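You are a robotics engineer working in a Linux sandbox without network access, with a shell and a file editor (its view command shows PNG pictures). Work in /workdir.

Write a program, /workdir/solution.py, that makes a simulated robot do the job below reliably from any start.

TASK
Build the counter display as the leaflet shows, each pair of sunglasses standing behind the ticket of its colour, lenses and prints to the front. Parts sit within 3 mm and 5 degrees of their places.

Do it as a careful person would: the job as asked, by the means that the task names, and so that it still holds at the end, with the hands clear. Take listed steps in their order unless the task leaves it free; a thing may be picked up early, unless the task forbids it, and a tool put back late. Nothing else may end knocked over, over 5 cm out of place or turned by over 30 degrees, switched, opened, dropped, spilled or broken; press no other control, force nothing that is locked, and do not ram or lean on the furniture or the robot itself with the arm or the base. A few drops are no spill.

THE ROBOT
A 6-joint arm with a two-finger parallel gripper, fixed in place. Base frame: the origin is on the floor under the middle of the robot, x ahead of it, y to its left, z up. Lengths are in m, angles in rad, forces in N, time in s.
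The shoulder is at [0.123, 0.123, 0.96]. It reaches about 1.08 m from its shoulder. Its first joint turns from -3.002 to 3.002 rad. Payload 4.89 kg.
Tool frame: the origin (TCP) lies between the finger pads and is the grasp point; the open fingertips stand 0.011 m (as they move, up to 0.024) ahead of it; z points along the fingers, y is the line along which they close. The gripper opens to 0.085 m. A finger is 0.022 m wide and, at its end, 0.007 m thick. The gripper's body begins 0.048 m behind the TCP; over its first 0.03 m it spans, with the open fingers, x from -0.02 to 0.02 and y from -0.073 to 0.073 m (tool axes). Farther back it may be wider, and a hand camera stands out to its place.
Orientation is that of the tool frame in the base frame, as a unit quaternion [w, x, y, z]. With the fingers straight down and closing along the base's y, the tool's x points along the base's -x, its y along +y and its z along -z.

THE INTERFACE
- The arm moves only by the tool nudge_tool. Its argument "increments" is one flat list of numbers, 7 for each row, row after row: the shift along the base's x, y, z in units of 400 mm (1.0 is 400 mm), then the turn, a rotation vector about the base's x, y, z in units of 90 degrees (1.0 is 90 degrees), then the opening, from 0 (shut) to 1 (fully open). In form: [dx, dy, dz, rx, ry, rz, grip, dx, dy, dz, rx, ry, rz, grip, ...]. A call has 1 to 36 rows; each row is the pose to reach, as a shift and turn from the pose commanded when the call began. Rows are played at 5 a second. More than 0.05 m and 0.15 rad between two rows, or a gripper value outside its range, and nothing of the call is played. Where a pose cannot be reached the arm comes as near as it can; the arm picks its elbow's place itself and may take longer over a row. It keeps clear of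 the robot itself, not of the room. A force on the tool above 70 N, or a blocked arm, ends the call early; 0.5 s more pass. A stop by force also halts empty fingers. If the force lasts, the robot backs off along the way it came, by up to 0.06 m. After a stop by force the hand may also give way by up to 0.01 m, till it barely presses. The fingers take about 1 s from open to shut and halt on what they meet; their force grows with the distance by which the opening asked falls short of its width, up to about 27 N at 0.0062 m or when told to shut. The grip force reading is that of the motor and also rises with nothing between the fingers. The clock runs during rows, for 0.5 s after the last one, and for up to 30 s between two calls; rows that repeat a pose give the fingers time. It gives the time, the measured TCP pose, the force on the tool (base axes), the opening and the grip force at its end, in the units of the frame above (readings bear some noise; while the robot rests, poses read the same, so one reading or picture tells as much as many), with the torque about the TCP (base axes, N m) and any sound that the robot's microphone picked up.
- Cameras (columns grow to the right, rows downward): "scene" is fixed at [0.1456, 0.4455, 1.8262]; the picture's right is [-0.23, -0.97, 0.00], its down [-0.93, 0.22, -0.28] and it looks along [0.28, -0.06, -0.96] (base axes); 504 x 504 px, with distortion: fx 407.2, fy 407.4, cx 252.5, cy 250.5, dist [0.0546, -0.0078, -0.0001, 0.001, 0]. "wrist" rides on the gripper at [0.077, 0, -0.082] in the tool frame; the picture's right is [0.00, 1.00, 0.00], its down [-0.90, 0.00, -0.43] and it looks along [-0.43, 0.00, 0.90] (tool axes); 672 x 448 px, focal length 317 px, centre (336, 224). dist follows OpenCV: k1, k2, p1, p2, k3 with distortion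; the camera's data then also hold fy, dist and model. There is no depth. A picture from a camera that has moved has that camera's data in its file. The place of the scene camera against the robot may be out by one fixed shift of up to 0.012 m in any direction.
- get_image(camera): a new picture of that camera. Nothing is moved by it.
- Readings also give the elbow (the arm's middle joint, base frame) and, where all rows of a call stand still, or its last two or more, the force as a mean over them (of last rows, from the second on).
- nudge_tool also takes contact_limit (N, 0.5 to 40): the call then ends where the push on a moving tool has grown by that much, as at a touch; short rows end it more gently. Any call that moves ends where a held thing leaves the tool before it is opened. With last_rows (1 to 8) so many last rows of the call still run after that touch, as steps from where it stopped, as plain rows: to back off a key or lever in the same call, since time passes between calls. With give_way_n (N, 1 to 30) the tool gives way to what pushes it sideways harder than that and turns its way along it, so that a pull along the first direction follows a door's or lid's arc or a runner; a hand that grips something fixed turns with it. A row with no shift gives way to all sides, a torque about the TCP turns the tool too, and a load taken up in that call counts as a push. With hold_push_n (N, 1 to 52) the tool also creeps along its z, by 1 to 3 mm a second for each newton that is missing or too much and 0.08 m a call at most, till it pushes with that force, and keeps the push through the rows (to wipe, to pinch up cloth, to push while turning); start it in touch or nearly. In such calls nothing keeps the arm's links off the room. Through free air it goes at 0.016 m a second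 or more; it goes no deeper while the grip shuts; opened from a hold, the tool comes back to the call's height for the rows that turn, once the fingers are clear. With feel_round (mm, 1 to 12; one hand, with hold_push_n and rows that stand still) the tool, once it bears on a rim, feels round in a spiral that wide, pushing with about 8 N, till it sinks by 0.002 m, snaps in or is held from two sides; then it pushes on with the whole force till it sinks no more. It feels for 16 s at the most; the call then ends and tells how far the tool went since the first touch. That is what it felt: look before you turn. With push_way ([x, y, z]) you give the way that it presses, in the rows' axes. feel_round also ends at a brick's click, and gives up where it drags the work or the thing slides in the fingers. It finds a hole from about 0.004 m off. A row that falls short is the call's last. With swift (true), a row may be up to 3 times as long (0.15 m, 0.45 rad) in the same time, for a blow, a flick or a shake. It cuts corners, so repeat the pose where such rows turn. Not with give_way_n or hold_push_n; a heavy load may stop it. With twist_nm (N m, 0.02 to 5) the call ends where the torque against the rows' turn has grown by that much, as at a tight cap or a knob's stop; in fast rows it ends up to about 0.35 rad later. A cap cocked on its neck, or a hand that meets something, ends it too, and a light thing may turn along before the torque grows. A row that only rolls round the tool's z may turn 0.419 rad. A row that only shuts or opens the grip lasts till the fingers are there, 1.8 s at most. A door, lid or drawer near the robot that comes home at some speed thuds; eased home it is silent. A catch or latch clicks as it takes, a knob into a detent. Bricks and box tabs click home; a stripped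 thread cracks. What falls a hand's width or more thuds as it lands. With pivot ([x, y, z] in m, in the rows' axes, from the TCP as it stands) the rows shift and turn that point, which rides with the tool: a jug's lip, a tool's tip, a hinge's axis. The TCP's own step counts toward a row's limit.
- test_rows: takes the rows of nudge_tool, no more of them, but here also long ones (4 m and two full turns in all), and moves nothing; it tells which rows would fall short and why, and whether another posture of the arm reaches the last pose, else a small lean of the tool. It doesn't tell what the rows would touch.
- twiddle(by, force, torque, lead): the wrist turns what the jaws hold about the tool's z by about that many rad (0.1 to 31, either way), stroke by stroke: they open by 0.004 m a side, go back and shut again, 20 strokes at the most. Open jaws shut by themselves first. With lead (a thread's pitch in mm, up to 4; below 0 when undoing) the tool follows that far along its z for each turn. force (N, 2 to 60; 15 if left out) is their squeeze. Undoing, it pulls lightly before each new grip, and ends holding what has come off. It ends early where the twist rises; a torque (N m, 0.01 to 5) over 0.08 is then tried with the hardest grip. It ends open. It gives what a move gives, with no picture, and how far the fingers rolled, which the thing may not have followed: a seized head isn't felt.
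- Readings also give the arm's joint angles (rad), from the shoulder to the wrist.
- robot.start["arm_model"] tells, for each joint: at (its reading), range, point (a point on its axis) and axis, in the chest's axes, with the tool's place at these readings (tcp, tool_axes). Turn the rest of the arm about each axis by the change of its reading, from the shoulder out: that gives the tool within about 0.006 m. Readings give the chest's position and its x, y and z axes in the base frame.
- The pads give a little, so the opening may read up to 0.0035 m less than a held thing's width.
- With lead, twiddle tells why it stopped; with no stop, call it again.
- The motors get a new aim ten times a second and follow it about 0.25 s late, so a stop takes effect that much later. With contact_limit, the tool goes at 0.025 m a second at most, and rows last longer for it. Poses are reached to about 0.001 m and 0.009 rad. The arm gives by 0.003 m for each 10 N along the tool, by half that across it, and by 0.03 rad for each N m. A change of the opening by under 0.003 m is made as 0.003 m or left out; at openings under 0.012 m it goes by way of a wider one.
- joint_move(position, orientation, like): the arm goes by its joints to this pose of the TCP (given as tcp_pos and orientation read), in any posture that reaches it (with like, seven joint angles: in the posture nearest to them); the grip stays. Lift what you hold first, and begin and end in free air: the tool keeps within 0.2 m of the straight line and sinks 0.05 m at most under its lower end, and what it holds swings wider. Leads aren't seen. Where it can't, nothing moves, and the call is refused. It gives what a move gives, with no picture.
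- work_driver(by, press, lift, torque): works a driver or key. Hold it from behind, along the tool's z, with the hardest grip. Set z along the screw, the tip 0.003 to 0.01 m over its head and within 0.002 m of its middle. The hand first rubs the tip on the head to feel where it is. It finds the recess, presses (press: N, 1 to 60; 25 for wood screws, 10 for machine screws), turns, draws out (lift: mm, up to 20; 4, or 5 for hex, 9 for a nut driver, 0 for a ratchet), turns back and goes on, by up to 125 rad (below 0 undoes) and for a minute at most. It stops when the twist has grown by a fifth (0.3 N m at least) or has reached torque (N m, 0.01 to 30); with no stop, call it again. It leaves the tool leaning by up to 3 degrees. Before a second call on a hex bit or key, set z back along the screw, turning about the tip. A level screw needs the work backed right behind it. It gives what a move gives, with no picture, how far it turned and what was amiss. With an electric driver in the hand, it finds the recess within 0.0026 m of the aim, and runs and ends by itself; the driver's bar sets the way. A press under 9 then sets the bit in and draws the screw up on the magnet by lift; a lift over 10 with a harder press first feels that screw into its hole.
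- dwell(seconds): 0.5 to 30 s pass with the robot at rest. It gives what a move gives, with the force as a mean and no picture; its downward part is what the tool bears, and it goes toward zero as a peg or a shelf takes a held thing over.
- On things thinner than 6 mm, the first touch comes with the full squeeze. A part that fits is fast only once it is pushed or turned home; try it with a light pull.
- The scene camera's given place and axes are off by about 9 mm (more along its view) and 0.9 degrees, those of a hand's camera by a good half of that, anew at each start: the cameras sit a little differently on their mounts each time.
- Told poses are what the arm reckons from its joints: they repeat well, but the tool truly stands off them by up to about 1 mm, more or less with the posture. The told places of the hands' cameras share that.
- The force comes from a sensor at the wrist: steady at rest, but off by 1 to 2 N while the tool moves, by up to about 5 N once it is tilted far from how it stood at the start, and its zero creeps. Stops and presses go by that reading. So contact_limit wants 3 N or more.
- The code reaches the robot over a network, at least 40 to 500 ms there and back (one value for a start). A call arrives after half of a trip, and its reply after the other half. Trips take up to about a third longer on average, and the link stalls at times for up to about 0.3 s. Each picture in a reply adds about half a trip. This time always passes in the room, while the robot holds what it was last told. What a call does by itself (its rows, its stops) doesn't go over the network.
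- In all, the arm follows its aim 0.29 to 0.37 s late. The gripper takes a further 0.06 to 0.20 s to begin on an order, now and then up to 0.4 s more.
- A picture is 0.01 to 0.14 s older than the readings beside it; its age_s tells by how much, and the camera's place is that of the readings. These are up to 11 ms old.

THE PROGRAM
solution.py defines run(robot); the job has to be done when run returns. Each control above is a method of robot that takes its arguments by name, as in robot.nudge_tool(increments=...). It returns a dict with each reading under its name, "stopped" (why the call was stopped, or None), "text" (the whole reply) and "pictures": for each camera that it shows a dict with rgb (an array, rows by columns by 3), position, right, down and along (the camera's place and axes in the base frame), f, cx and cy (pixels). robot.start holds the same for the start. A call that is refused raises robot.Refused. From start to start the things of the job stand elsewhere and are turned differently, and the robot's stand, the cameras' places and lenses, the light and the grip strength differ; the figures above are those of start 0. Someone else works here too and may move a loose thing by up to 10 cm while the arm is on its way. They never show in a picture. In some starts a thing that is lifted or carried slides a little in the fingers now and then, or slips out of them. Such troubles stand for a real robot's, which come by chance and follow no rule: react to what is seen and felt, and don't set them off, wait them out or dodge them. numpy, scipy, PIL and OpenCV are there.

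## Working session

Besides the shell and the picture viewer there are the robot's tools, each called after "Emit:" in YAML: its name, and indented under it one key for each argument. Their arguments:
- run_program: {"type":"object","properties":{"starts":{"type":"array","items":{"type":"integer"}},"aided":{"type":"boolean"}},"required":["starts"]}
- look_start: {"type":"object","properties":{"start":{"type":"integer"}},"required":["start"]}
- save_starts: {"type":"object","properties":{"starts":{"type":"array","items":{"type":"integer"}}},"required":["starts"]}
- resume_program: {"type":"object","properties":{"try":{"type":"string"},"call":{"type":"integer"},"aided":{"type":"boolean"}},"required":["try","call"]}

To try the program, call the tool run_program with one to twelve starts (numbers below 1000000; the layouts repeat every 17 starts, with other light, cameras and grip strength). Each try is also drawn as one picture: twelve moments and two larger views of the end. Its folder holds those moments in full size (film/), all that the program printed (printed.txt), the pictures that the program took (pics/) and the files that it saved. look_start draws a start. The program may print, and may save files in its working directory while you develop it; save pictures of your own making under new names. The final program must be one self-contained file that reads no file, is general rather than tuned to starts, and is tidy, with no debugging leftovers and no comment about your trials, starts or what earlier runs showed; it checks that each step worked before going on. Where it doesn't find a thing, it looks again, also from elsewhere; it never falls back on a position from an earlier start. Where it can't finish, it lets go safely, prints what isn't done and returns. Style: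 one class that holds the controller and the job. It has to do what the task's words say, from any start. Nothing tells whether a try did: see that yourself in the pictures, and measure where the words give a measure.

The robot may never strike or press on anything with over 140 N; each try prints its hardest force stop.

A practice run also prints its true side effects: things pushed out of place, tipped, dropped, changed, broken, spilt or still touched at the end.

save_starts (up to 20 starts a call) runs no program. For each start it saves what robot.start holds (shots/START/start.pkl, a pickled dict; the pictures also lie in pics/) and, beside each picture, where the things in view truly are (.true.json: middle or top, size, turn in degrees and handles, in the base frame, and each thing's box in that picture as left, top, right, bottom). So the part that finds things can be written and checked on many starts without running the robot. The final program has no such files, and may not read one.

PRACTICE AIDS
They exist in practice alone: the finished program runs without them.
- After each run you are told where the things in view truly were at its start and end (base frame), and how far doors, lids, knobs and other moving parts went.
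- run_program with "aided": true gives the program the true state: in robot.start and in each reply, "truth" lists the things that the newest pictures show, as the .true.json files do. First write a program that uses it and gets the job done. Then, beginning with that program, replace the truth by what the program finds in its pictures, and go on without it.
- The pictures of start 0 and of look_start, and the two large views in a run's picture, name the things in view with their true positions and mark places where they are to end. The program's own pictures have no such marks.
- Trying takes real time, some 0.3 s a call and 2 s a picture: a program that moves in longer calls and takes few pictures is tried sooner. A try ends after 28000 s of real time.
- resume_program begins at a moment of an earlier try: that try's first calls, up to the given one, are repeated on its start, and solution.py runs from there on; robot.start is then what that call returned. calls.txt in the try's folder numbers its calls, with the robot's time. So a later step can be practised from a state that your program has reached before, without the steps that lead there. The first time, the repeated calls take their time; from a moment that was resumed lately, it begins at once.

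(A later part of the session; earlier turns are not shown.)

View /workdir/v/a.png

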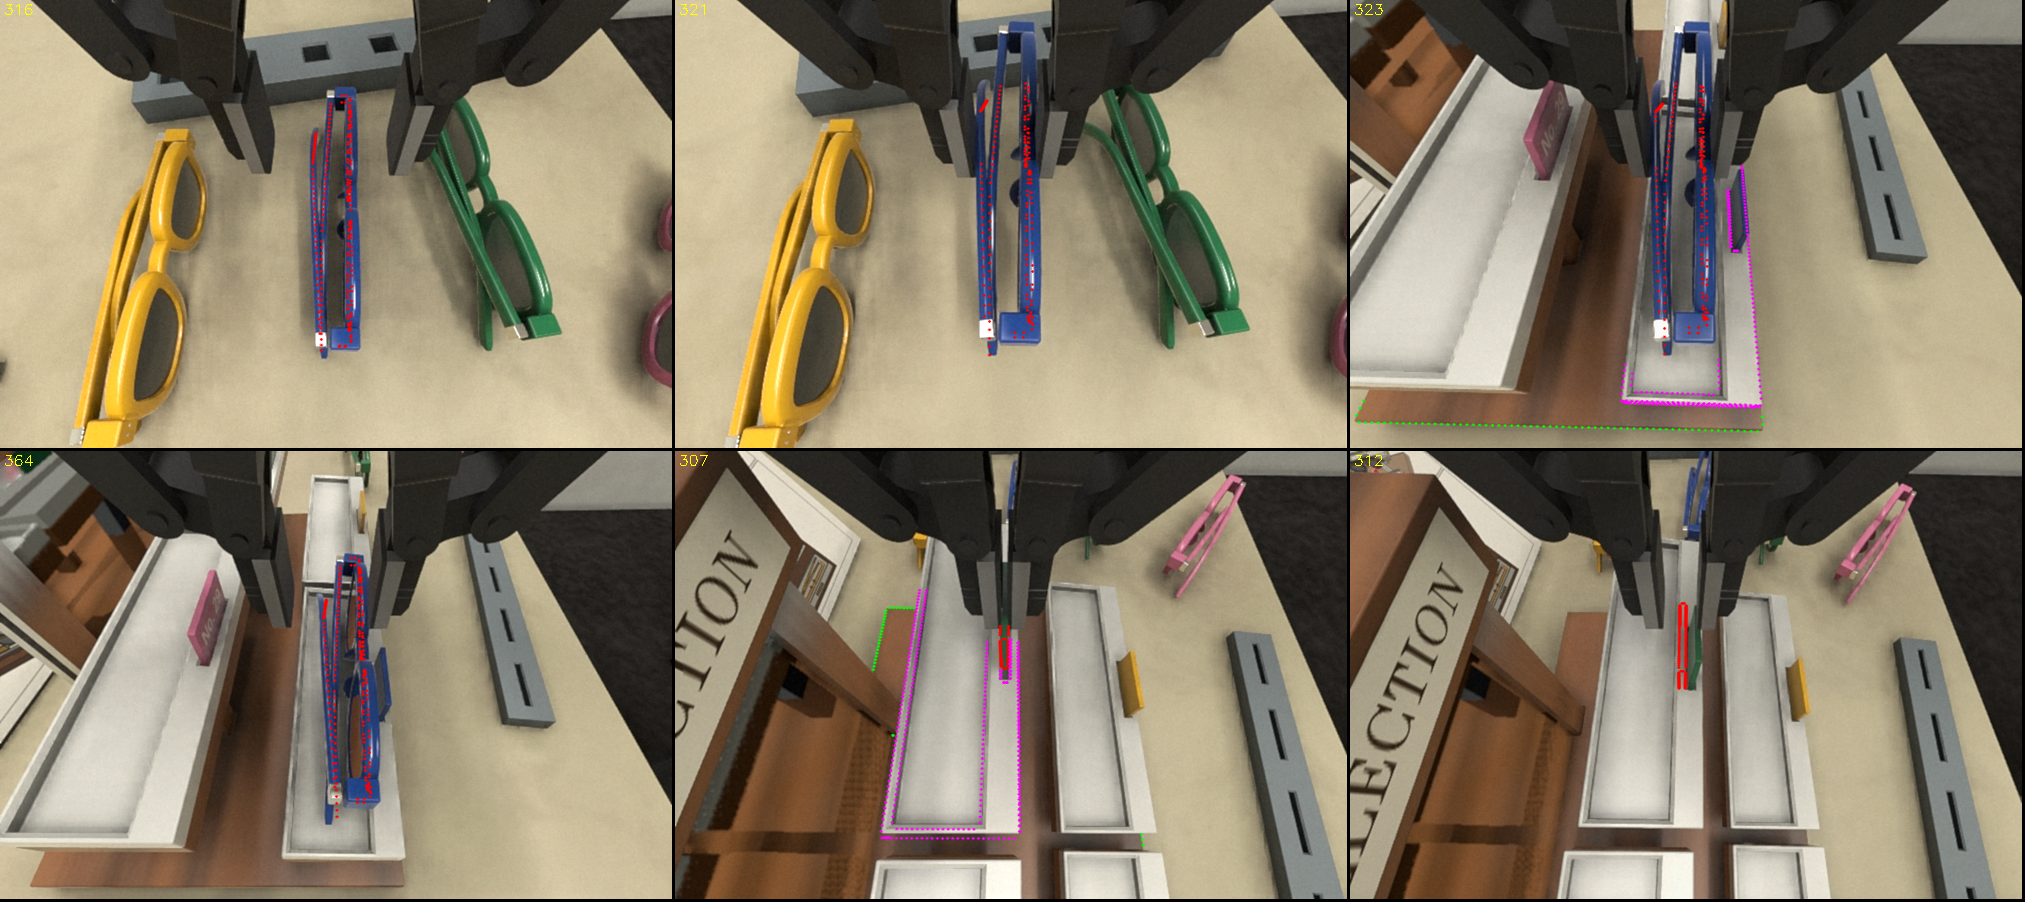

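```bash
cd /workdir; wc -l part*.py; cat part1.py
```

```text
  324 part1.py
  409 part2.py
  421 part3.py
 1154 total
"""Builds the sunglasses counter display that the leaflet shows.

All lengths are in mm and all poses are 4 x 4 matrices in the robot's base frame.
A part's own frame has x to the right, y to the back and z up from its underside.

The hand camera is calibrated on the display's base. Each part is found by its colour and then
fitted by its edges. A grasp is chosen that is free and within reach both where the part lies and
where it goes. Over its seat, part and seat are measured in one picture; the part is then lowered
by feel, let go and looked at again.
"""
import itertools
from types import SimpleNamespace

import cv2
import numpy as np
from scipy.optimize import least_squares, minimize
from scipy.spatial.transform import Rotation
from dbg import DBG

DEG = np.pi / 180


class Record(SimpleNamespace):
    """Named fields, compared by identity."""
    __eq__, __ne__, __hash__ = object.__eq__, object.__ne__, object.__hash__


class Setback(Exception):
    """A step did not work."""


# ---------------------------------------------------------------- poses

def pose(x=0.0, y=0.0, z=0.0, yaw=0.0):
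    c, s = np.cos(yaw), np.sin(yaw)
    return np.array([[c, -s, 0, x], [s, c, 0, y], [0, 0, 1, z], [0, 0, 0, 1.0]])


def twist(v):
    """The pose of a shift v[:3] and a rotation vector v[3:]; also for rows of them."""
    v = np.asarray(v, float)
    T = np.zeros(v.shape[:-1] + (4, 4))
    T[..., :3, :3] = Rotation.from_rotvec(v[..., 3:6]).as_matrix()
    T[..., :3, 3] = v[..., :3]
    T[..., 3, 3] = 1
    return T


def turn(axis, angle):
    return twist(np.r_[0, 0, 0, np.eye(3)["xyz".index(axis)] * angle])


def inv(T):
    return np.linalg.inv(T)


def apply(T, P):
    return np.asarray(P, float) @ T[:3, :3].T + T[:3, 3]


def yaw_of(T):
    return np.arctan2(T[1, 0], T[0, 0])


def rotvec(T):
    return Rotation.from_matrix(T[..., :3, :3]).as_rotvec()


def shifted(T, d):
    U = T.copy()
    U[:3, 3] += d
    return U


def raised(T, dz):
    return shifted(T, (0, 0, dz))


def apart(A, B):
    return np.linalg.norm(A[..., :3, 3] - B[..., :3, 3], axis=-1)


def angle(A, B):
    return np.linalg.norm(rotvec(A @ inv(B)), axis=-1)


DOWN = np.diag([-1.0, 1, -1, 1])
MOUNT = pose(77, 0, -81.7, 90 * DEG) @ turn("x", -25.5 * DEG)
TABLE_GUESS = 740.0


# ---------------------------------------------------------------- shapes

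def block(w, d, z0, z1, x=0.0, y=0.0):
    return [[x - w / 2, y - d / 2, z0], [x + w / 2, y + d / 2, z1]]


def rim(w, d, z, x=0.0, y=0.0):
    c = [(x + a * w / 2, y + b * d / 2, z) for a, b in ((-1, -1), (1, -1), (1, 1), (-1, 1))]
    return [(c[i], c[(i + 1) % 4]) for i in range(4)]


def corners(w, d, z0, z1):
    return [((a * w / 2, b * d / 2, z0), (a * w / 2, b * d / 2, z1)) for a in (-1, 1) for b in (-1, 1)]


def cuboid(w, d, h):
    return rim(w, d, 0) + rim(w, d, h) + corners(w, d, 0, h)


def shape(name, lines, boxes, step, **more):
    """Points and directions along a thing's edges, the boxes that it fills, and how it is found and held.

    tone, bar, level: its material, and its outline (length, width, free margin) from above at that height.
    turns: in how many ways it fits its seat. sided: its outline tells front from back.
    lettering: half width, bottom and top of the print on its front.
    grips: (yaw of the jaws, x, y, z of the pads' middle, how far the fingertips pass that point).
    """
    points, directions = [], []
    for a, b in np.array(lines, float):
        length = np.linalg.norm(b - a)
        n = max(1, round(length / step))
        inset = min(1.2 / length, 0.2)
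        points.append(a + (b - a) * (inset + (1 - 2 * inset) * (np.arange(n)[:, None] + 0.5) / n))
        directions.append(np.tile((b - a) / length, (n, 1)))
    boxes = np.array(boxes, float)
    return Record(**dict(dict(tone=None, turns=1, sided=False, lettering=None), **more), name=name, P=np.vstack(points),
                  D=np.vstack(directions), boxes=boxes, size=boxes[:, 1].max(0) - boxes[:, 0].min(0))


def post(name, height):
    lines = cuboid(16, 16, height) + rim(10, 10, height + 8.6) + corners(10, 10, height, height + 8.6)
    return shape(name, lines, [block(16, 16, 0, height), block(10, 10, height, height + 8.6)], 1.5,
                 tone="metal", bar=(15, 15, 8), level=height + 4, turns=4,
                 grips=[(yaw, 0, 0, height - down, 9) for yaw in (0, 90) for down in (11, 6)])


def upright():
    half = [(-10, -7), (10, -7), (10, -3.5), (4, -2), (4, 2), (10, 3.5)]
    outline = [(s * x, s * y, 166) for s in (1, -1) for x, y in half]
    lines = list(zip(outline, outline[1:] + outline[:1])) * 2 + rim(20, 14, 0) * 2 + corners(20, 14, 0, 166)
    boxes = [block(20, 3.4, 0, 166, 0, s * 5.3) for s in (-1, 1)] + [block(8, 14, 0, 166)]
    return shape("upright", lines, boxes, 2.0, tone="metal", bar=(20, 14, 8), level=166, turns=2,
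                 grips=[(yaw, 0, 0, 146, 12) for yaw in (0, 90)])


def sunglasses():
    """Their lines run along the middle of the coloured frame and of the folded temples."""
    t = np.linspace(0, 2 * np.pi, 25)
    ring = [np.sign(f(t)) * abs(f(t)) ** 0.8 for f in (np.cos, np.sin)]
    chains = [np.c_[s * (35 + 25.5 * ring[0]), 0 * t - 10, 23.5 + 21 * ring[1]] for s in (-1, 1)]
    chains += [[(-9, -10, 36), (9, -10, 36)], [(-66, 2.5, 35), (20, 9.5, 35), (70, 11.5, 4)],
               [(66, 1, 35), (-20, 3.5, 35), (-70, 3, 4)]]
    chains += [[(s * 62, -10, z), (s * 68, -10, z), (s * 68, -3, z)] for s in (-1, 1) for z in (32, 37)]
    return shape("sunglasses", [line for chain in chains for line in zip(chain, chain[1:])],
                 [block(144, 26, 0, 40), block(126, 6, 0, 47, 0, -10)], 3.0, sided=True, bar=(140, 20, 12), level=32,
                 grips=[(0, 0, -1.5, 35, past) for past in (9, 6)])


HOLES = [(x, y, w, d) for s in (-1, 1)
         for x, y, w, d in ((85 * s, -56, 16.6, 16.6), (85 * s, 16, 16.6, 16.6), (75 * s, 74, 20.6, 14.6))]
BASE = shape("base", rim(350, 190, 22) + [e for x, y, w, d in HOLES for e in rim(w, d, 20.8, x, y) * 2],
             [block(350, 190, 0, 20.6)], 3.0, sided=True, tone="wood", bar=(350, 190, 25), level=22)
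CRADLE = shape("cradle", cuboid(162, 51, 22) + rim(162, 51, 12) + rim(156, 33, 20.6, 0, 6) + rim(37.4, 4.4, 21.6, 0, -19.5) * 3,
               [block(162, 51, 0, 20.6)], 2.0, sided=True, tone="white", bar=(162, 51, 8), level=21,
               grips=[(0, x, 0, z, 8) for x in (0, -12, 12, -25, 25, -40, 40) for z in (12, 16)])
HEADER = shape("header", cuboid(196, 26, 36), [block(196, 26, 0, 36)], 2.0, tone="wood", bar=(196, 28, 12), level=30,
               lettering=(75, 12, 24), grips=[(0, 0, 0, z, 11) for z in (20, 26)])
MIRROR = shape("mirror", cuboid(140, 3, 140), [block(140, 3, 0, 140)], 2.0, turns=2,
               grips=[(0, x, 0, z, 11) for x in (0, -20, 20) for z in (122, 128)])
TICKET = shape("ticket", cuboid(36, 3, 24), [block(36, 3, 0, 24)], 1.0, bar=(36, 6, 8), level=20,
               lettering=(14, 9.5, 15.5), grips=[(0, 0, 0, 19, past) for past in (7, 4)])
TALL_POST, SHORT_POST, UPRIGHT, GLASSES = post("tall post", 86), post("short post", 36), upright(), sunglasses()
POST_RACK = shape("post rack", cuboid(300, 50, 20), [block(300, 50, 0, 20)], 3.0, tone="slate", bar=(300, 50, 15), level=18)
TICKET_RACK = shape("ticket rack", cuboid(240, 32, 12), [block(240, 32, 0, 12)], 3.0, tone="slate", bar=(240, 32, 12), level=11)
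STAND = shape("mirror stand", cuboid(160, 56, 24) + rim(144, 7, 24), [block(160, 56, 0, 24)], 3.0,
              tone="slate", bar=(160, 54, 12), level=20)
SHEET = pose(z=45) @ turn("x", 60 * DEG)
PLAN = shape("plan", apply(SHEET, rim(126, 68.4, 0)), [block(126, 1, -2, -1)], 2.0, tone="wood", bar=(126, 70, 12), level=45)
PLAN_SCALE = 126 / 350
LEAFLET = np.array([block(440, 316, -60, 0, -98, 102)])

# The ranges of tints(), less those of the table, that each material takes.
TONES = {"white": ((-0.16, 0.07), (0.08, 0.36), (-0.22, 9)), "metal": ((-0.2, 0.03), (0.09, 0.36), (-0.5, 9)),
         "slate": ((-0.3, -0.06), (0.13, 0.42), (-1.1, -0.08)), "wood": ((0.13, 0.8), (-0.45, 0.15), (-1.7, 0.1)),
         "pink": ((0.25, 9), (0.2, 9), (-9, 9)), "yellow": ((0, 0.9), (-9, -0.5), (-9, 9)),
         "blue": ((-9, -0.1), (0.5, 9), (-9, 9)), "green": ((-9, -0.3), (-0.9, 0.15), (-9, 9))}
COLOURS = ("pink", "yellow", "blue", "green")


def fingertip(gap):
    """How far the fingertips stand ahead of the tool's origin."""
    return np.sqrt(57.5 ** 2 - (gap / 2 - 5.5) ** 2) - 33


def hand_boxes(gap):
    """The boxes that the hand fills: six for the fingers, eight for their links, then palm and camera."""
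    h, t = gap / 2, fingertip(gap)
    swing = 0.58 - np.arcsin((h - 5.5) / 57.5)
    joint, knuckle = np.array([h + 25.5, t - 51]), np.array([30.6, -83.5]) + 31.7 * np.array([np.cos(swing), np.sin(swing)])
    parts = [(h, h + 7.5, 11, t - 38, t), (h + 3, h + 14, 8, t - 38, t - 12), (h + 1, h + 24, 14, t - 50, t - 33)]
    for s in (0, 1 / 3, 2 / 3, 1):
        y, z = joint + s * (knuckle - joint)
        parts.append((0 if s else h + 1, y + 6.5, 20, z - 9, z + 7))
    return np.array([block(2 * w, b - a, z0, z1, 0, s * (a + b) / 2) for a, b, w, z0, z1 in parts for s in (-1, 1)]
                    + [block(80, 80, -200, -76), block(60, 64, -125, -70, 70)])


def hidden(eye, P, boxes, margin):
    """Which of the points lie behind a box, seen from the eye."""
    d = P - eye
    d = np.where(abs(d) < 1e-9, 1e-9, d)[:, None]
    a, b = (boxes[:, 0] - margin - eye) / d, (boxes[:, 1] + margin - eye) / d
    near, far = np.minimum(a, b).max(2), np.maximum(a, b).min(2)
    return ((near < far) & (near < 1) & (far > 0)).any(1)


def solids(T, boxes):
    """The middle poses and half sizes of boxes given in the frames T."""
    frames = np.tile(np.eye(4), (len(boxes), 1, 1))
    frames[:, :3, 3] = boxes.mean(1)
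    return T[..., None, :, :] @ frames, (boxes[:, 1] - boxes[:, 0]) / 2


def gaps(A, a, B, b):
    """The least distance, or a little less, from each of the boxes (A, a) to any of the boxes (B, b)."""
    A, a = A[..., None, :3, :].astype(np.float32), a[..., None, :].astype(np.float32)
    B, b = B[:, :3].astype(np.float32), b.astype(np.float32)
    R = abs(A[..., :3].swapaxes(-1, -2) @ B[..., :3])
    d = (B[..., 3] - A[..., 3])[..., None]
    own = abs((d * A[..., :3]).sum(-2)) - a - (R * b[:, None]).sum(-1)
    other = abs((d * B[..., :3]).sum(-2)) - b - (R * a[..., None]).sum(-2)
    return np.maximum(own, other).max(-1).min(-1)


def overlap(form, T, other):
    return gaps(*solids(T, form.boxes), *solids(other.T, other.form.boxes)).min() < -5


# ---------------------------------------------------------------- pictures

def sample(image, uv):
    flat = uv.reshape(-1, 2).astype(np.float32)
    n = len(flat)
    flat = np.vstack([flat, np.zeros((1024 - n % 1024, 2), np.float32)]).reshape(-1, 1024, 2)
    out = cv2.remap(image, flat, None, cv2.INTER_LINEAR, borderMode=cv2.BORDER_REPLICATE)
    return out.reshape(-1, *image.shape[2:])[:n].reshape(*uv.shape[:-1], *image.shape[2:])


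def pixels(view, C):
    """Pixel places of points given in the camera's frame."""
    xy = C[..., :2] / np.maximum(C[..., 2:], 1e-3)
    if view.dist is not None:
        r2 = np.minimum((xy ** 2).sum(-1, keepdims=True), 2.0)
        xy = xy * (1 + view.dist[0] * r2 + view.dist[1] * r2 ** 2)
    return xy * view.f + view.centre


def in_picture(view, uv, border=4):
    h, w = view.rgb.shape[:2]
    return (uv[..., 0] > border) & (uv[..., 0] < w - 1 - border) & (uv[..., 1] > border) & (uv[..., 1] < h - 1 - border)


def tints(rgb):
    """Log ratios of red and of blue to green, and log brightness."""
    log = np.log(rgb + 6)
    return np.stack([log[..., 0] - log[..., 1], log[..., 2] - log[..., 1], log[..., 1]], -1)


def ramp(x, lo, hi):
    return np.clip((x - lo) / (hi - lo), 0, 1)


def edge_offsets(view, uv, normal, reach):
    """How far along its normal the nearest strong edge lies from each point, and its strength."""
    s = np.arange(-reach - 1, reach + 1.01, 0.5)
    line = uv[:, None] + s[:, None] * normal[:, None]
    along = (normal[:, ::-1] * (1, -1))[:, None]
    profile = sum(sample(view.smooth, line + k * along) for k in (-1.2, 0, 1.2)) / 3
    g = np.linalg.norm(profile[:, 2:] - profile[:, :-2], axis=2) / (profile[:, 1:-1].mean((1, 2))[:, None] + 30)
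    s, a, b, c = s[2:-2], g[:, :-2], g[:, 1:-1], g[:, 2:]
    peaks = (b >= a) & (b > c)
    k = np.argmax(peaks * np.sqrt(b) * np.exp(-0.5 * (s / (0.7 * reach)) ** 2), axis=1)
    a, b, c, peak = (m[np.arange(len(k)), k] for m in (a, b, c, peaks))
    return s[k] + 0.25 * (a - c) / np.minimum(a - 2 * b + c, -1e-9) * peak, b * peak


def slopes(view, blur):
    """The picture's structure tensor at that blur, relative to its brightness."""
    if blur not in view.slopes:
        image = cv2.GaussianBlur(view.rgb, (0, 0), blur)
        gain = (max(blur, 1.0) / (image.mean(2, keepdims=True) + 30)).astype(np.float32)
        gx, gy = (cv2.Sobel(image, -1, dx, 1 - dx, ksize=1) * gain / 2 for dx in (1, 0))
        view.slopes[blur] = np.stack([(gx * gx).sum(2), (gx * gy).sum(2), (gy * gy).sum(2)], -1)
    return view.slopes[blur]


def find_bars(evidence, cell, length, width, ring, count):
    """The places (column, row, yaw, score) where a bar of that size best fits a map."""
    half = int(np.hypot(length / 2 + ring, width / 2 + ring) / cell) + 2
    X, Y = np.meshgrid(*[np.arange(-half, half + 1) * cell] * 2)
    best, best_yaw = np.full(evidence.shape, -9, np.float32), np.zeros(evidence.shape)
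    step = min(15 * DEG, 0.6 * width / length, 4 * cell / length)
    for yaw in np.arange(0, np.pi / (2 if length == width else 1), step):
        out = np.maximum(abs(X * np.cos(yaw) + Y * np.sin(yaw)) - length / 2,
                         abs(Y * np.cos(yaw) - X * np.sin(yaw)) - width / 2)
        inside = np.clip(0.5 - out / cell, 0, 1)
        around = np.clip(0.5 - (out - ring) / cell, 0, 1) - inside
        kernel = (inside / inside.sum() - around / around.sum()).astype(np.float32)
        score = cv2.filter2D(evidence, -1, kernel, borderType=cv2.BORDER_CONSTANT)
        best_yaw[score > best] = yaw
        best = np.maximum(best, score)
    found = []
    rows, columns = np.indices(best.shape)
    for _ in range(count):
        row, column = np.unravel_index(np.argmax(best), best.shape)
        yaw = best_yaw[row, column]
        found.append((column, row, yaw, best[row, column]))
        dx, dy = (columns - column) * cell, (rows - row) * cell
        best[(abs(dx * np.cos(yaw) + dy * np.sin(yaw)) < 0.6 * length + 8)
             & (abs(dy * np.cos(yaw) - dx * np.sin(yaw)) < 0.6 * width + 8)] = -9
    return found
```

```bash
cd /workdir; cat part2.py
```

```text
class DisplayBuilder:
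    """The arm's controller, its eyes and the job."""

    def __init__(self, robot):
        self.robot = robot
        self.eye = MOUNT.copy()
        self.table = TABLE_GUESS
        self.things, self.fixtures, self.seats = [], [], []
        self.base = self.held = self.grip = None
        self.opening = 85.0
        self.take_reading(robot.start)
        self.measure_arm(robot.start)

    # ------------------------------------------------------------ the arm

    def take_reading(self, reading):
        self.reading = reading
        self.tool = np.eye(4)
        self.tool[:3, :3] = Rotation.from_quat(np.roll(reading["orientation"], -1)).as_matrix()
        self.tool[:3, 3] = np.array(reading["tcp_pos"]) * 1000
        self.gap = reading["finger_gap"] * 1000
        self.force = np.array(reading["ft_force"])

    def measure_arm(self, start):
        model = start["arm_model"]
        p = np.array(model["point"] + [model["tcp"]]) * 1000
        side = np.array(model["axis"][1])
        flat = p - np.outer(p @ side, side)
        self.arm = Record(root=p[0] + np.array(start["chest position"]) * 1000, offset=(p[6] - p[0]) @ side,
                          upper=np.linalg.norm(flat[3] - flat[1]), fore=np.linalg.norm(flat[4] - flat[3]),
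                          wrist=np.linalg.norm(np.cross(p[7] - p[5], model["axis"][6])),
                          hand=(p[7] - p[5]) @ model["axis"][6], roll=model["range"][6][1] - 0.12)

    def bearing(self, T):
        return np.arctan2(T[..., 1, 3] - self.arm.root[1], T[..., 0, 3] - self.arm.root[0])

    def posture(self, T):
        """Where the joints stand for tool poses T, the reach to spare, and the last joint's angle."""
        arm, z = self.arm, T[..., :3, 2]
        hub = T[..., :3, 3] - arm.hand * z - arm.root
        q = np.arctan2(hub[..., 1], hub[..., 0]) - np.arcsin(np.minimum(arm.offset / np.hypot(hub[..., 0], hub[..., 1]), 1))
        side = np.stack([-np.sin(q), np.cos(q), 0 * q], -1)
        link = np.cross(z, side)
        link /= np.linalg.norm(link, axis=-1, keepdims=True)
        wrist = hub - arm.wrist * link - arm.offset * side
        span = np.linalg.norm(wrist, axis=-1, keepdims=True)
        ahead = np.minimum((span ** 2 + arm.upper ** 2 - arm.fore ** 2) / (2 * span), arm.upper)
        elbow = (wrist * ahead + np.cross(wrist, side) * np.sqrt(arm.upper ** 2 - ahead ** 2)) / span
        back, bend = -T[..., :3, 0], wrist + arm.offset * side
        joints = [hub, hub - 25 * z, bend, bend - 25 * link, wrist, wrist - 20 * side]
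        joints += [wrist + s * (elbow - wrist) for s in (0.2, 0.4, 0.6)]
        return Record(joints=np.stack(joints, -2) + arm.root, spare=arm.upper + arm.fore - 8 - span[..., 0],
                      roll=np.arctan2((np.cross(link, back) * z).sum(-1), (link * back).sum(-1)))

    def reaches(self, T, margin=0.0):
        posture = self.posture(T)
        return (posture.spare > margin) & (abs(posture.roll) < self.arm.roll)

    def within_reach(self, T):
        """The poses, each drawn in toward the robot as far as the arm needs."""
        T = np.array(T)
        for _ in range(6):
            inward = (self.arm.root - T[..., :3, 3]) * (1, 1, 0)
            inward /= np.linalg.norm(inward, axis=-1, keepdims=True)
            T[..., :3, 3] += inward * np.maximum(-self.posture(T).spare, 0)[..., None]
        return T

    def between(self, A, B, step=15.0):
        """Poses from A to B, with the wrist rolling the way that its joint allows."""
        ends = np.array([A, B])
        roll, bearing = self.posture(ends).roll, self.bearing(ends)
        level = [pose(yaw=-b) @ T @ turn("z", -r) for T, b, r in zip(ends, bearing, roll)]
        lean = rotvec(level[1] @ inv(level[0]))
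        swing = np.linalg.norm(lean) + abs(roll[1] - roll[0] - bearing[1] + bearing[0])
        n = int(max(apart(A, B), 150 * swing) / step) + 1
        s = np.arange(1, n + 1)[:, None] / n
        spin = np.eye(6)[5]
        path = (twist(spin * (bearing[0] + s * (bearing[1] - bearing[0]))) @ twist(s * np.r_[0, 0, 0, lean]) @ level[0]
                @ twist(spin * (roll[0] + s * (roll[1] - roll[0]))))
        path[:, :3, 3] = A[:3, 3] + s * (B[:3, 3] - A[:3, 3])
        return path

    def paced(self, A, path, pace):
        """Rows from A along a path of close poses, so many mm each."""
        path = np.concatenate([[A], path])
        moves = np.c_[np.diff(path[:, :3, 3], axis=0), rotvec(path[1:] @ inv(path[:-1]))]
        cost = np.maximum(np.linalg.norm(moves[:, :3], axis=1), np.linalg.norm(moves[:, 3:], axis=1) / 0.003) / pace
        clock = np.r_[0, np.cumsum(cost + 1e-9)]
        rows = []
        for t in np.linspace(0, clock[-1], int(clock[-1]) + 2)[1:]:
            i = min(np.searchsorted(clock, t), len(moves)) - 1
            part = moves[i] * (t - clock[i]) / (clock[i + 1] - clock[i])
            rows.append(twist(np.r_[0, 0, 0, part[3:]]) @ path[i])
            rows[-1][:3, 3] = path[i, :3, 3] + part[:3]
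        return rows

    def play(self, poses, **options):
        """Plays the poses as rows; tells whether all of them ran."""
        origin = self.tool
        for first in range(0, len(poses), 36):
            chunk = np.array(poses[first:first + 36])
            rows = np.c_[(chunk[:, :3, 3] - origin[:3, 3]) / 400, rotvec(chunk @ inv(origin)) / (np.pi / 2),
                         np.full(len(chunk), np.clip(self.opening / 85, 0, 1))]
            self.take_reading(self.robot.nudge_tool(increments=rows.ravel().tolist(), **options))
            DBG.move(self, chunk[-1], options)
            if self.held and self.gap < 0.6 * self.held.width - 1.5:
                raise Setback(f"the {self.held.form.name} left the fingers")
            if self.reading["stopped"] or "out of reach" in self.reading["text"]:
                return False
            origin = chunk[-1]
        return True

    def move(self, goal, pace=20.0, **options):
        """Goes straight to the goal."""
        rows = self.paced(self.tool, self.between(self.tool, goal), pace)
        return self.play(rows + rows[-1:] * 2, **options)

    def set_opening(self, opening):
        self.opening = opening
        self.play([self.tool] * 3)

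    def clearance(self, poses, gap, things, load=None):
        """How near the hand, the arm and a load come to the things and fixtures, at each of the poses."""
        boxes = [solids(t.T, t.form.boxes) for t in things] + self.fixtures
        B, b = (np.concatenate(part) for part in zip(*boxes))
        own = np.tile(np.eye(4), (len(poses), 9, 1, 1))
        own[..., :3, 3] = self.posture(poses).joints
        bodies = [solids(poses, hand_boxes(gap)), (own, np.full((9, 3), 42.0))]
        if load is not None:
            bodies.append(solids(poses @ self.grip, load.form.boxes))
        least = np.full(len(poses), 60.0)
        for A, a in bodies:
            lo, hi = A[..., :3, 3].reshape(-1, 3).min(0), A[..., :3, 3].reshape(-1, 3).max(0)
            extent = (abs(B[:, :3, :3]) @ b[..., None])[..., 0] + np.linalg.norm(a, axis=1).max() + 30
            near = ((B[:, :3, 3] + extent > lo) & (B[:, :3, 3] - extent < hi)).all(1)
            if near.any():
                least = np.minimum(least, gaps(A, a, B[near], b[near]).min(-1))
        return least

    def travel(self, goal):
        """Goes to the goal on the lowest way that is free."""
        start, best = self.tool, None
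        gap = self.gap if self.held else max(self.gap, self.opening)
        things = [t for t in self.things if t is not self.held]
        ends = np.array([start, goal])
        at_ends = self.clearance(ends, gap, things, self.held)
        for rise, pull in [(None, 0)] + sorted(itertools.product((0, 30, 70, 120, 180, 250), (0, 120, 240)), key=sum):
            stops = [start, goal]
            if rise is not None:
                tops = [raised(T, ends[:, 2, 3].max() + rise - T[2, 3]) for T in ends]
                drawn = [shifted(T, pose(yaw=self.bearing(T))[:3, 0] * -min(pull, max(self.radius(T) - 480, 0))) for T in tops]
                stops[1:1] = [tops[0], *drawn, tops[1]] if pull else tops
            legs = [self.within_reach(self.between(A, B)) for A, B in zip(stops, stops[1:]) if apart(A, B) + angle(A, B) > 0.01]
            legs = legs or [goal[None]]
            path = np.concatenate(legs)
            away = [np.linalg.norm(path[:, :2, 3] - T[:2, 3], axis=1) + 100 * angle(path, T) for T in ends]
            needed = np.minimum(18, np.minimum(*(c - 1.5 + 0.25 * d for c, d in zip(at_ends, away))))
            margin = (self.clearance(path, gap, things, self.held) - needed).min()
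            if best is None or margin > best[0]:
                best = margin, legs
            if margin >= 0:
                break
        DBG("travel", rise, pull, best[0], at_ends)
        if best[0] < -12:
            raise Setback("no free way was found")
        rows = [start]
        for leg in best[1]:
            rows += self.paced(rows[-1], leg, 35.0 if self.held else 45.0) + [leg[-1]]
        if not self.play(rows[1:] + rows[-1:]) and apart(self.tool, goal) > 10:
            raise Setback("the arm was stopped on its way")

    def radius(self, T):
        return np.linalg.norm(T[:2, 3] - self.arm.root[:2])

    def viewpoint(self, target, distance, heading, pitch=0.0, roll=0.0):
        """The tool pose from which the hand camera shows the target beside the fingers."""
        T = pose(*target, heading) @ turn("x", roll) @ turn("y", -pitch) @ DOWN
        return T @ inv(self.eye @ turn("x", 6 * DEG) @ pose(z=distance))

    def look(self, target, distance, heading=None, pitch=5 * DEG, roll=0.0):
        """Takes a picture of the target from about there, or from as near to there as is free and within reach."""
        heading = self.bearing(pose(*target)) if heading is None else heading
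        self.opening = 85.0
        options = sorted(itertools.product((0, 40, 80, 130, 190), (0, 10, 20, 30)), key=lambda o: o[0] + 5 * o[1])
        poses = np.array([self.viewpoint(target, distance + more, heading, pitch + lean * DEG, roll) for more, lean in options])
        drawn = self.within_reach(poses)
        cost = np.arange(len(poses)) + 0.3 * apart(poses, drawn) + 5 * np.maximum(25 - self.clearance(drawn, 85, self.things), 0)
        self.travel(drawn[np.argmin(cost)])
        return self.picture()

    # ------------------------------------------------------------ the eyes

    def picture(self, camera="wrist"):
        return self.make_view(self.robot.get_image(camera=camera)["pictures"][camera], camera == "wrist")

    def make_view(self, picture, on_hand):
        told = np.eye(4)
        told[:3, :3] = Rotation.from_matrix(np.array([picture[k] for k in ("right", "down", "along")]).T).as_matrix()
        told[:3, 3] = np.array(picture["position"]) * 1000
        rgb = picture["rgb"].astype(np.float32)
        view = Record(rgb=rgb, smooth=cv2.GaussianBlur(rgb, (0, 0), 0.6), f=picture["f"], dist=picture.get("dist"),
                      centre=np.array([picture["cx"], picture["cy"]]) - 0.5, slopes={}, tones={}, told=told, tool=None,
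                      hand=hand_boxes(self.gap)[:14])
        if on_hand:
            self.tool[:3, :3] = (told @ inv(MOUNT))[:3, :3]
            view.tool = self.tool.copy()
        DBG.view(self, view)
        return view

    def camera(self, view):
        return view.told if view.tool is None else view.tool @ self.eye

    def project(self, view, T, P):
        """The pixels of points in the frame T, and which of them the picture shows past the fingers."""
        C = apply(inv(self.camera(view)) @ T, P)
        uv = pixels(view, C)
        return uv, (C[..., 2] > 20) & in_picture(view, uv) & (sample(self.past_fingers(view), uv) > 0.9)

    def past_fingers(self, view):
        """A mask of the pixels that the fingers leave free."""
        if "free" not in view.tones:
            mask = view.tones["free"] = np.ones(view.rgb.shape[:2], np.float32)
            for lo, hi in view.hand[:10] + [[-1.5], [1.5]] if view.tool is not None else ():
                uv = pixels(view, apply(inv(self.eye), list(itertools.product(*zip(lo, hi)))))
                cv2.fillConvexPoly(mask, cv2.convexHull(np.clip(uv, -9999, 9999).astype(np.int32)), 0)
        return view.tones["free"]

    def tone(self, view, name):
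        """How much each pixel looks like that material."""
        if name not in view.tones:
            tint = tints(view.smooth) - self.cast
            bare = (abs(tint[::3, ::3, :2]).max(2) < 0.04) & (abs(tint[::3, ::3, 2]) < 0.5)
            tint[..., 2] -= np.median(tint[::3, ::3, 2][bare]) if bare.sum() > 500 else 0
            lo, hi = np.transpose(TONES[name]).astype(np.float32)
            soft = 0.04 + 0.4 * np.minimum(abs(lo), abs(hi))
            soft[2] = 0.19
            view.tones[name] = np.clip(np.minimum(tint - lo, hi - tint) / soft + 0.5, 0, 1).prod(2).astype(np.float32)
        return view.tones[name]

    def visible(self, view, form, T, others=()):
        """The edge points of a shape at T that a view shows: indices, pixels and normals."""
        camera = self.camera(view)
        M = inv(camera) @ T
        C = apply(M, form.P)
        uv = pixels(view, C)
        along = pixels(view, apply(M, form.P + form.D)) - uv
        length = np.linalg.norm(along, axis=1)
        ok = (C[:, 2] > 20) & in_picture(view, uv) & (length * C[:, 2] / view.f > 0.15)
        screens = [(T, form.boxes, -0.25), (view.tool, view.hand, 1.5)]
        for U, boxes, margin in screens + [(thing.T, thing.form.boxes, 0.5) for thing in others]:
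            back = inv(U)
            ok[ok] = ~hidden(apply(back, camera[:3, 3]), apply(back @ T, form.P[ok]), boxes, margin)
        along = along[ok] / length[ok, None]
        return np.flatnonzero(ok), uv[ok], along[:, ::-1] * (-1, 1)

    def search(self, form, T, views, spans, steps, others=(), about=None):
        """The pose on a grid round T (shifts and turns in the frame 'about', else its own) that the edges bear out best."""
        about = T if about is None else about
        axes = [np.arange(-round(a / b), round(a / b) + 1) * b if a else [0] for a, b in zip(spans, steps)]
        poses = about @ twist(np.array(list(itertools.product(*axes)))) @ inv(about) @ T
        total, count = np.zeros(len(poses)), 0
        for view in views:
            index, _, normal = self.visible(view, form, T, others)
            keep = slice(None, None, len(index) // 160 + 1)
            index, normal = index[keep], normal[keep]
            if len(index) < 5:
                continue
            M = (inv(self.camera(view)) @ poses).astype(np.float32)
            C = form.P[index].astype(np.float32) @ M[:, :3, :3].transpose(0, 2, 1) + M[:, None, :3, 3]
            blur = float(np.clip(round(0.9 * steps[0] * view.f / np.median(C[0, :, 2])) / 2, 1, 6))
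            weights = np.c_[normal[:, 0] ** 2, 2 * normal[:, 0] * normal[:, 1], normal[:, 1] ** 2].astype(np.float32)
            S = sample(slopes(view, blur), pixels(view, C))
            across = np.maximum((S * weights).sum(-1), 0)
            strength = np.sqrt(np.maximum(2 * across - S[..., 0] - S[..., 2], 0))
            total += (strength / (strength + 0.08)).sum(1)
            count += len(index)
        return (poses[np.argmax(total)], total.max() / count) if count else (T, 0.0)

    def adjust(self, sightings, sigma, reaches=(3, 2, 2, 1.5)):
        """Fits x, of spread sigma, so that shapes lie on the pictures' edges.

        A sighting holds a view, a shape, the shape's pose in that camera's frame as a function of x,
        and the things that may hide it.
        """
        sigma = np.add(sigma, 1e-6)
        x = np.zeros(len(sigma))
        for reach in reaches:
            rows = []
            for view, form, place, others in sightings:
                index, uv, normal = self.visible(view, form, self.camera(view) @ place(x), others)
                if len(index):
                    offset, strength = edge_offsets(view, uv, normal, reach)
                    nudged = np.array([place(x + e) for e in np.diag(sigma * 1e-3)])
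                    moved = pixels(view, form.P[index] @ nudged[:, :3, :3].transpose(0, 2, 1) + nudged[:, None, :3, 3])
                    rows.append(np.c_[-offset, ramp(strength, 0.02, 0.1), ((moved - uv) * normal).sum(2).T / 1e-3])
            if not rows:
                return Record(x=x, good=0.0, count=0, spread=sigma)
            rows = np.vstack(rows)
            r, trust, J, u = rows[:, 0], rows[:, 1], rows[:, 2:], np.zeros(len(x))
            for _ in range(4):
                w = trust / (1 + ((r + J @ u) / (0.3 * reach)) ** 2) ** 2
                H = (J.T * w) @ J + np.eye(len(x))
                u = -np.linalg.solve(H, J.T @ (w * r) + x / sigma)
            x, r = x + u * sigma, r + J @ u
        return Record(x=x, good=np.mean((abs(r) < 0.47 * reach) & (trust > 0.2)), count=len(r),
                      spread=np.sqrt(np.diag(inv(H))) * sigma)

    def fit(self, form, T, views, sigma, others=(), about=None):
        """The pose near T, within the spreads sigma in the frame 'about' or its own, that fits the views' edges."""
        about = T if about is None else about
        rest = inv(about) @ T
        scale = np.clip(0.8 * views[-1].f / apart(self.camera(views[-1]), T @ pose(z=form.size[2])) ** 1.0, 1, 1.6)
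        result = self.adjust([(view, form, lambda x, M=inv(self.camera(view)) @ about: M @ twist(x) @ rest, others)
                              for view in views], sigma, np.array([3, 2, 2, 1.5]) * scale)
        result.T = about @ twist(result.x) @ rest
        DBG.fit(self, form, result, views, others)
        return result

    def fit_colour(self, colour, T, views, sigma, about=None):
        """The pose near T at which the views show most of a pair of sunglasses in its colour."""
        about = T if about is None else about
        points, sigma, x = apply(inv(about) @ T, GLASSES.P), np.add(sigma, 1e-6), np.zeros(6)
        for blur in (3.0, 1.5):
            shown = []
            for view in views:
                M, ok = inv(self.camera(view)) @ about, self.project(view, about @ twist(x), points)[1]
                if ok.sum() > 20:
                    width = blur * view.f / np.median(apply(M, points[ok])[:, 2])
                    shown.append((view, M, points[ok], cv2.GaussianBlur(self.tone(view, colour), (0, 0), width)))
            if not shown:
                return Record(T=T, x=x, good=0.0, count=0)

            def cover(x):
                return np.concatenate([sample(image, pixels(v, apply(M @ twist(x), P))) for v, M, P, image in shown])

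            unit = np.minimum(sigma, (1, 1, 1, 0.03, 0.015, 0.015))
            x = unit * minimize(lambda u: 0.002 * ((u * unit / sigma) ** 2).sum() - cover(u * unit).mean(), x / unit,
                                method="L-BFGS-B", options=dict(eps=0.1, maxiter=25)).x
        result = Record(T=about @ twist(x) @ inv(about) @ T, x=x, good=cover(x).mean(), count=len(cover(x)))
        DBG.fit(self, GLASSES, result, views, ())
        return result

    def plan_map(self, views, images, frame, size, cell):
        """The views' images laid onto the level plane of a frame, and averaged."""
        X, Y = np.meshgrid(*[np.arange(-s / 2, s / 2, cell) for s in size])
        P = apply(frame, np.stack([X, Y, 0 * X], -1).reshape(-1, 3))
        total, weight = np.zeros(len(P), np.float32), np.zeros(len(P), np.float32)
        for view, image in zip(views, images):
            eye = self.camera(view)[:3, 3]
            uv, ok = self.project(view, np.eye(4), P)
            w = ((eye[2] - frame[2, 3]) / np.linalg.norm(P[ok] - eye, axis=1)) ** 4
            total[ok] += w * sample(image, uv[ok])
            weight[ok] += w
        return (total / np.maximum(weight, 0.02)).reshape(X.shape)

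    def bars(self, form, views, images, frame, size, count):
        """Poses and scores of the places on the table, within a rectangle, that look most like a shape from above."""
        cell = 2.0 if form.bar[0] < 50 else 4.0
        frame = pose(*frame[:2, 3], self.table, yaw_of(frame))
        found = find_bars(self.plan_map(views, images, raised(frame, form.level), size, cell), cell, *form.bar, count)
        return [(frame @ pose(c * cell - size[0] / 2, r * cell - size[1] / 2, 0, yaw), score) for c, r, yaw, score in found]

    def best_views(self, views, form, T, count=3):
        """The views that show most of a thing, and from closest."""
        def worth(view):
            return self.project(view, T, form.P[::5])[1].mean() ** 2 / apart(self.camera(view), T)
        return sorted(views, key=worth)[-count:]

    def refine(self, form, T, views, colour=None, others=(), span=8.0):
        """Fits a thing that stands on the table near T, whichever way round it is turned."""
        flips = [T, T @ pose(yaw=np.pi)] if form.sided else [T]
        if form is GLASSES:
            return max((self.fit_colour(colour, U, views, (span, span, 0, 0, 0, 0.2)) for U in flips), key=lambda r: r.good)
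        radius = form.size[:2].max() / 2
        spans, steps = (span, span, 0, 0, 0, min(span / radius, np.pi / 4)), (2, 2, 1, 1, 1, min(2 / radius, 0.15))
        T = max((self.search(form, U, views, spans, steps, others) for U in flips), key=lambda r: r[1])[0]
        return self.fit(form, T, views, (3, 3, 0.5, 0.002, 0.002, 3 / radius), others)

    def find(self, form, views, frame, size, count, colour=None, others=()):
        """Up to so many things of one form that stand on the table within a rectangle, the surest first."""
        found = []
        for T, score in self.bars(form, views, [self.tone(v, colour or form.tone) for v in views], frame, size, count + 8):
            if score > 0.15 and len(found) < count + 2 and not any(overlap(form, T, other) for other in others):
                seen = self.refine(form, T, self.best_views(views, form, T), colour, others)
                if self.convincing(form, seen):
                    found.append(Record(form=form, colour=colour, T=seen.T, on=None, worth=seen.good * score))
        kept = []
        for thing in sorted(found, key=lambda thing: -thing.worth):
            if not any(overlap(form, thing.T, other) for other in kept):
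                kept.append(thing)
        return kept[:count]

    @staticmethod
    def convincing(form, seen):
        return seen.count >= 20 and seen.good > (0.3 if form is GLASSES else 0.45)

    def lettered(self, thing, view):
        """Whether the long face of a thing that the view shows bears a print, and whether that is its front."""
        front = apply(inv(thing.T), self.camera(view)[:3, 3])[1] < 0
        half, low, high = thing.form.lettering
        X, Z = np.meshgrid(np.arange(-half, half, 0.5), np.arange(low, high, 0.5))
        uv, ok = self.project(view, thing.T, np.stack([X, 0 * X + thing.form.size[1] * (0.5 - front), Z], -1))
        face = np.log(sample(view.smooth, uv)[:, ok.all(0)] + 30)
        if face.shape[1] < 20:
            raise Setback(f"the {thing.form.name}'s face is out of sight")
        contrast = (cv2.GaussianBlur(face, (0, 0), 1.0) - cv2.blur(face, (21, 1))).std((0, 1)).max()
        DBG("lettering", thing.form.name, thing.colour, contrast, front)
        return contrast > 0.04, front
```

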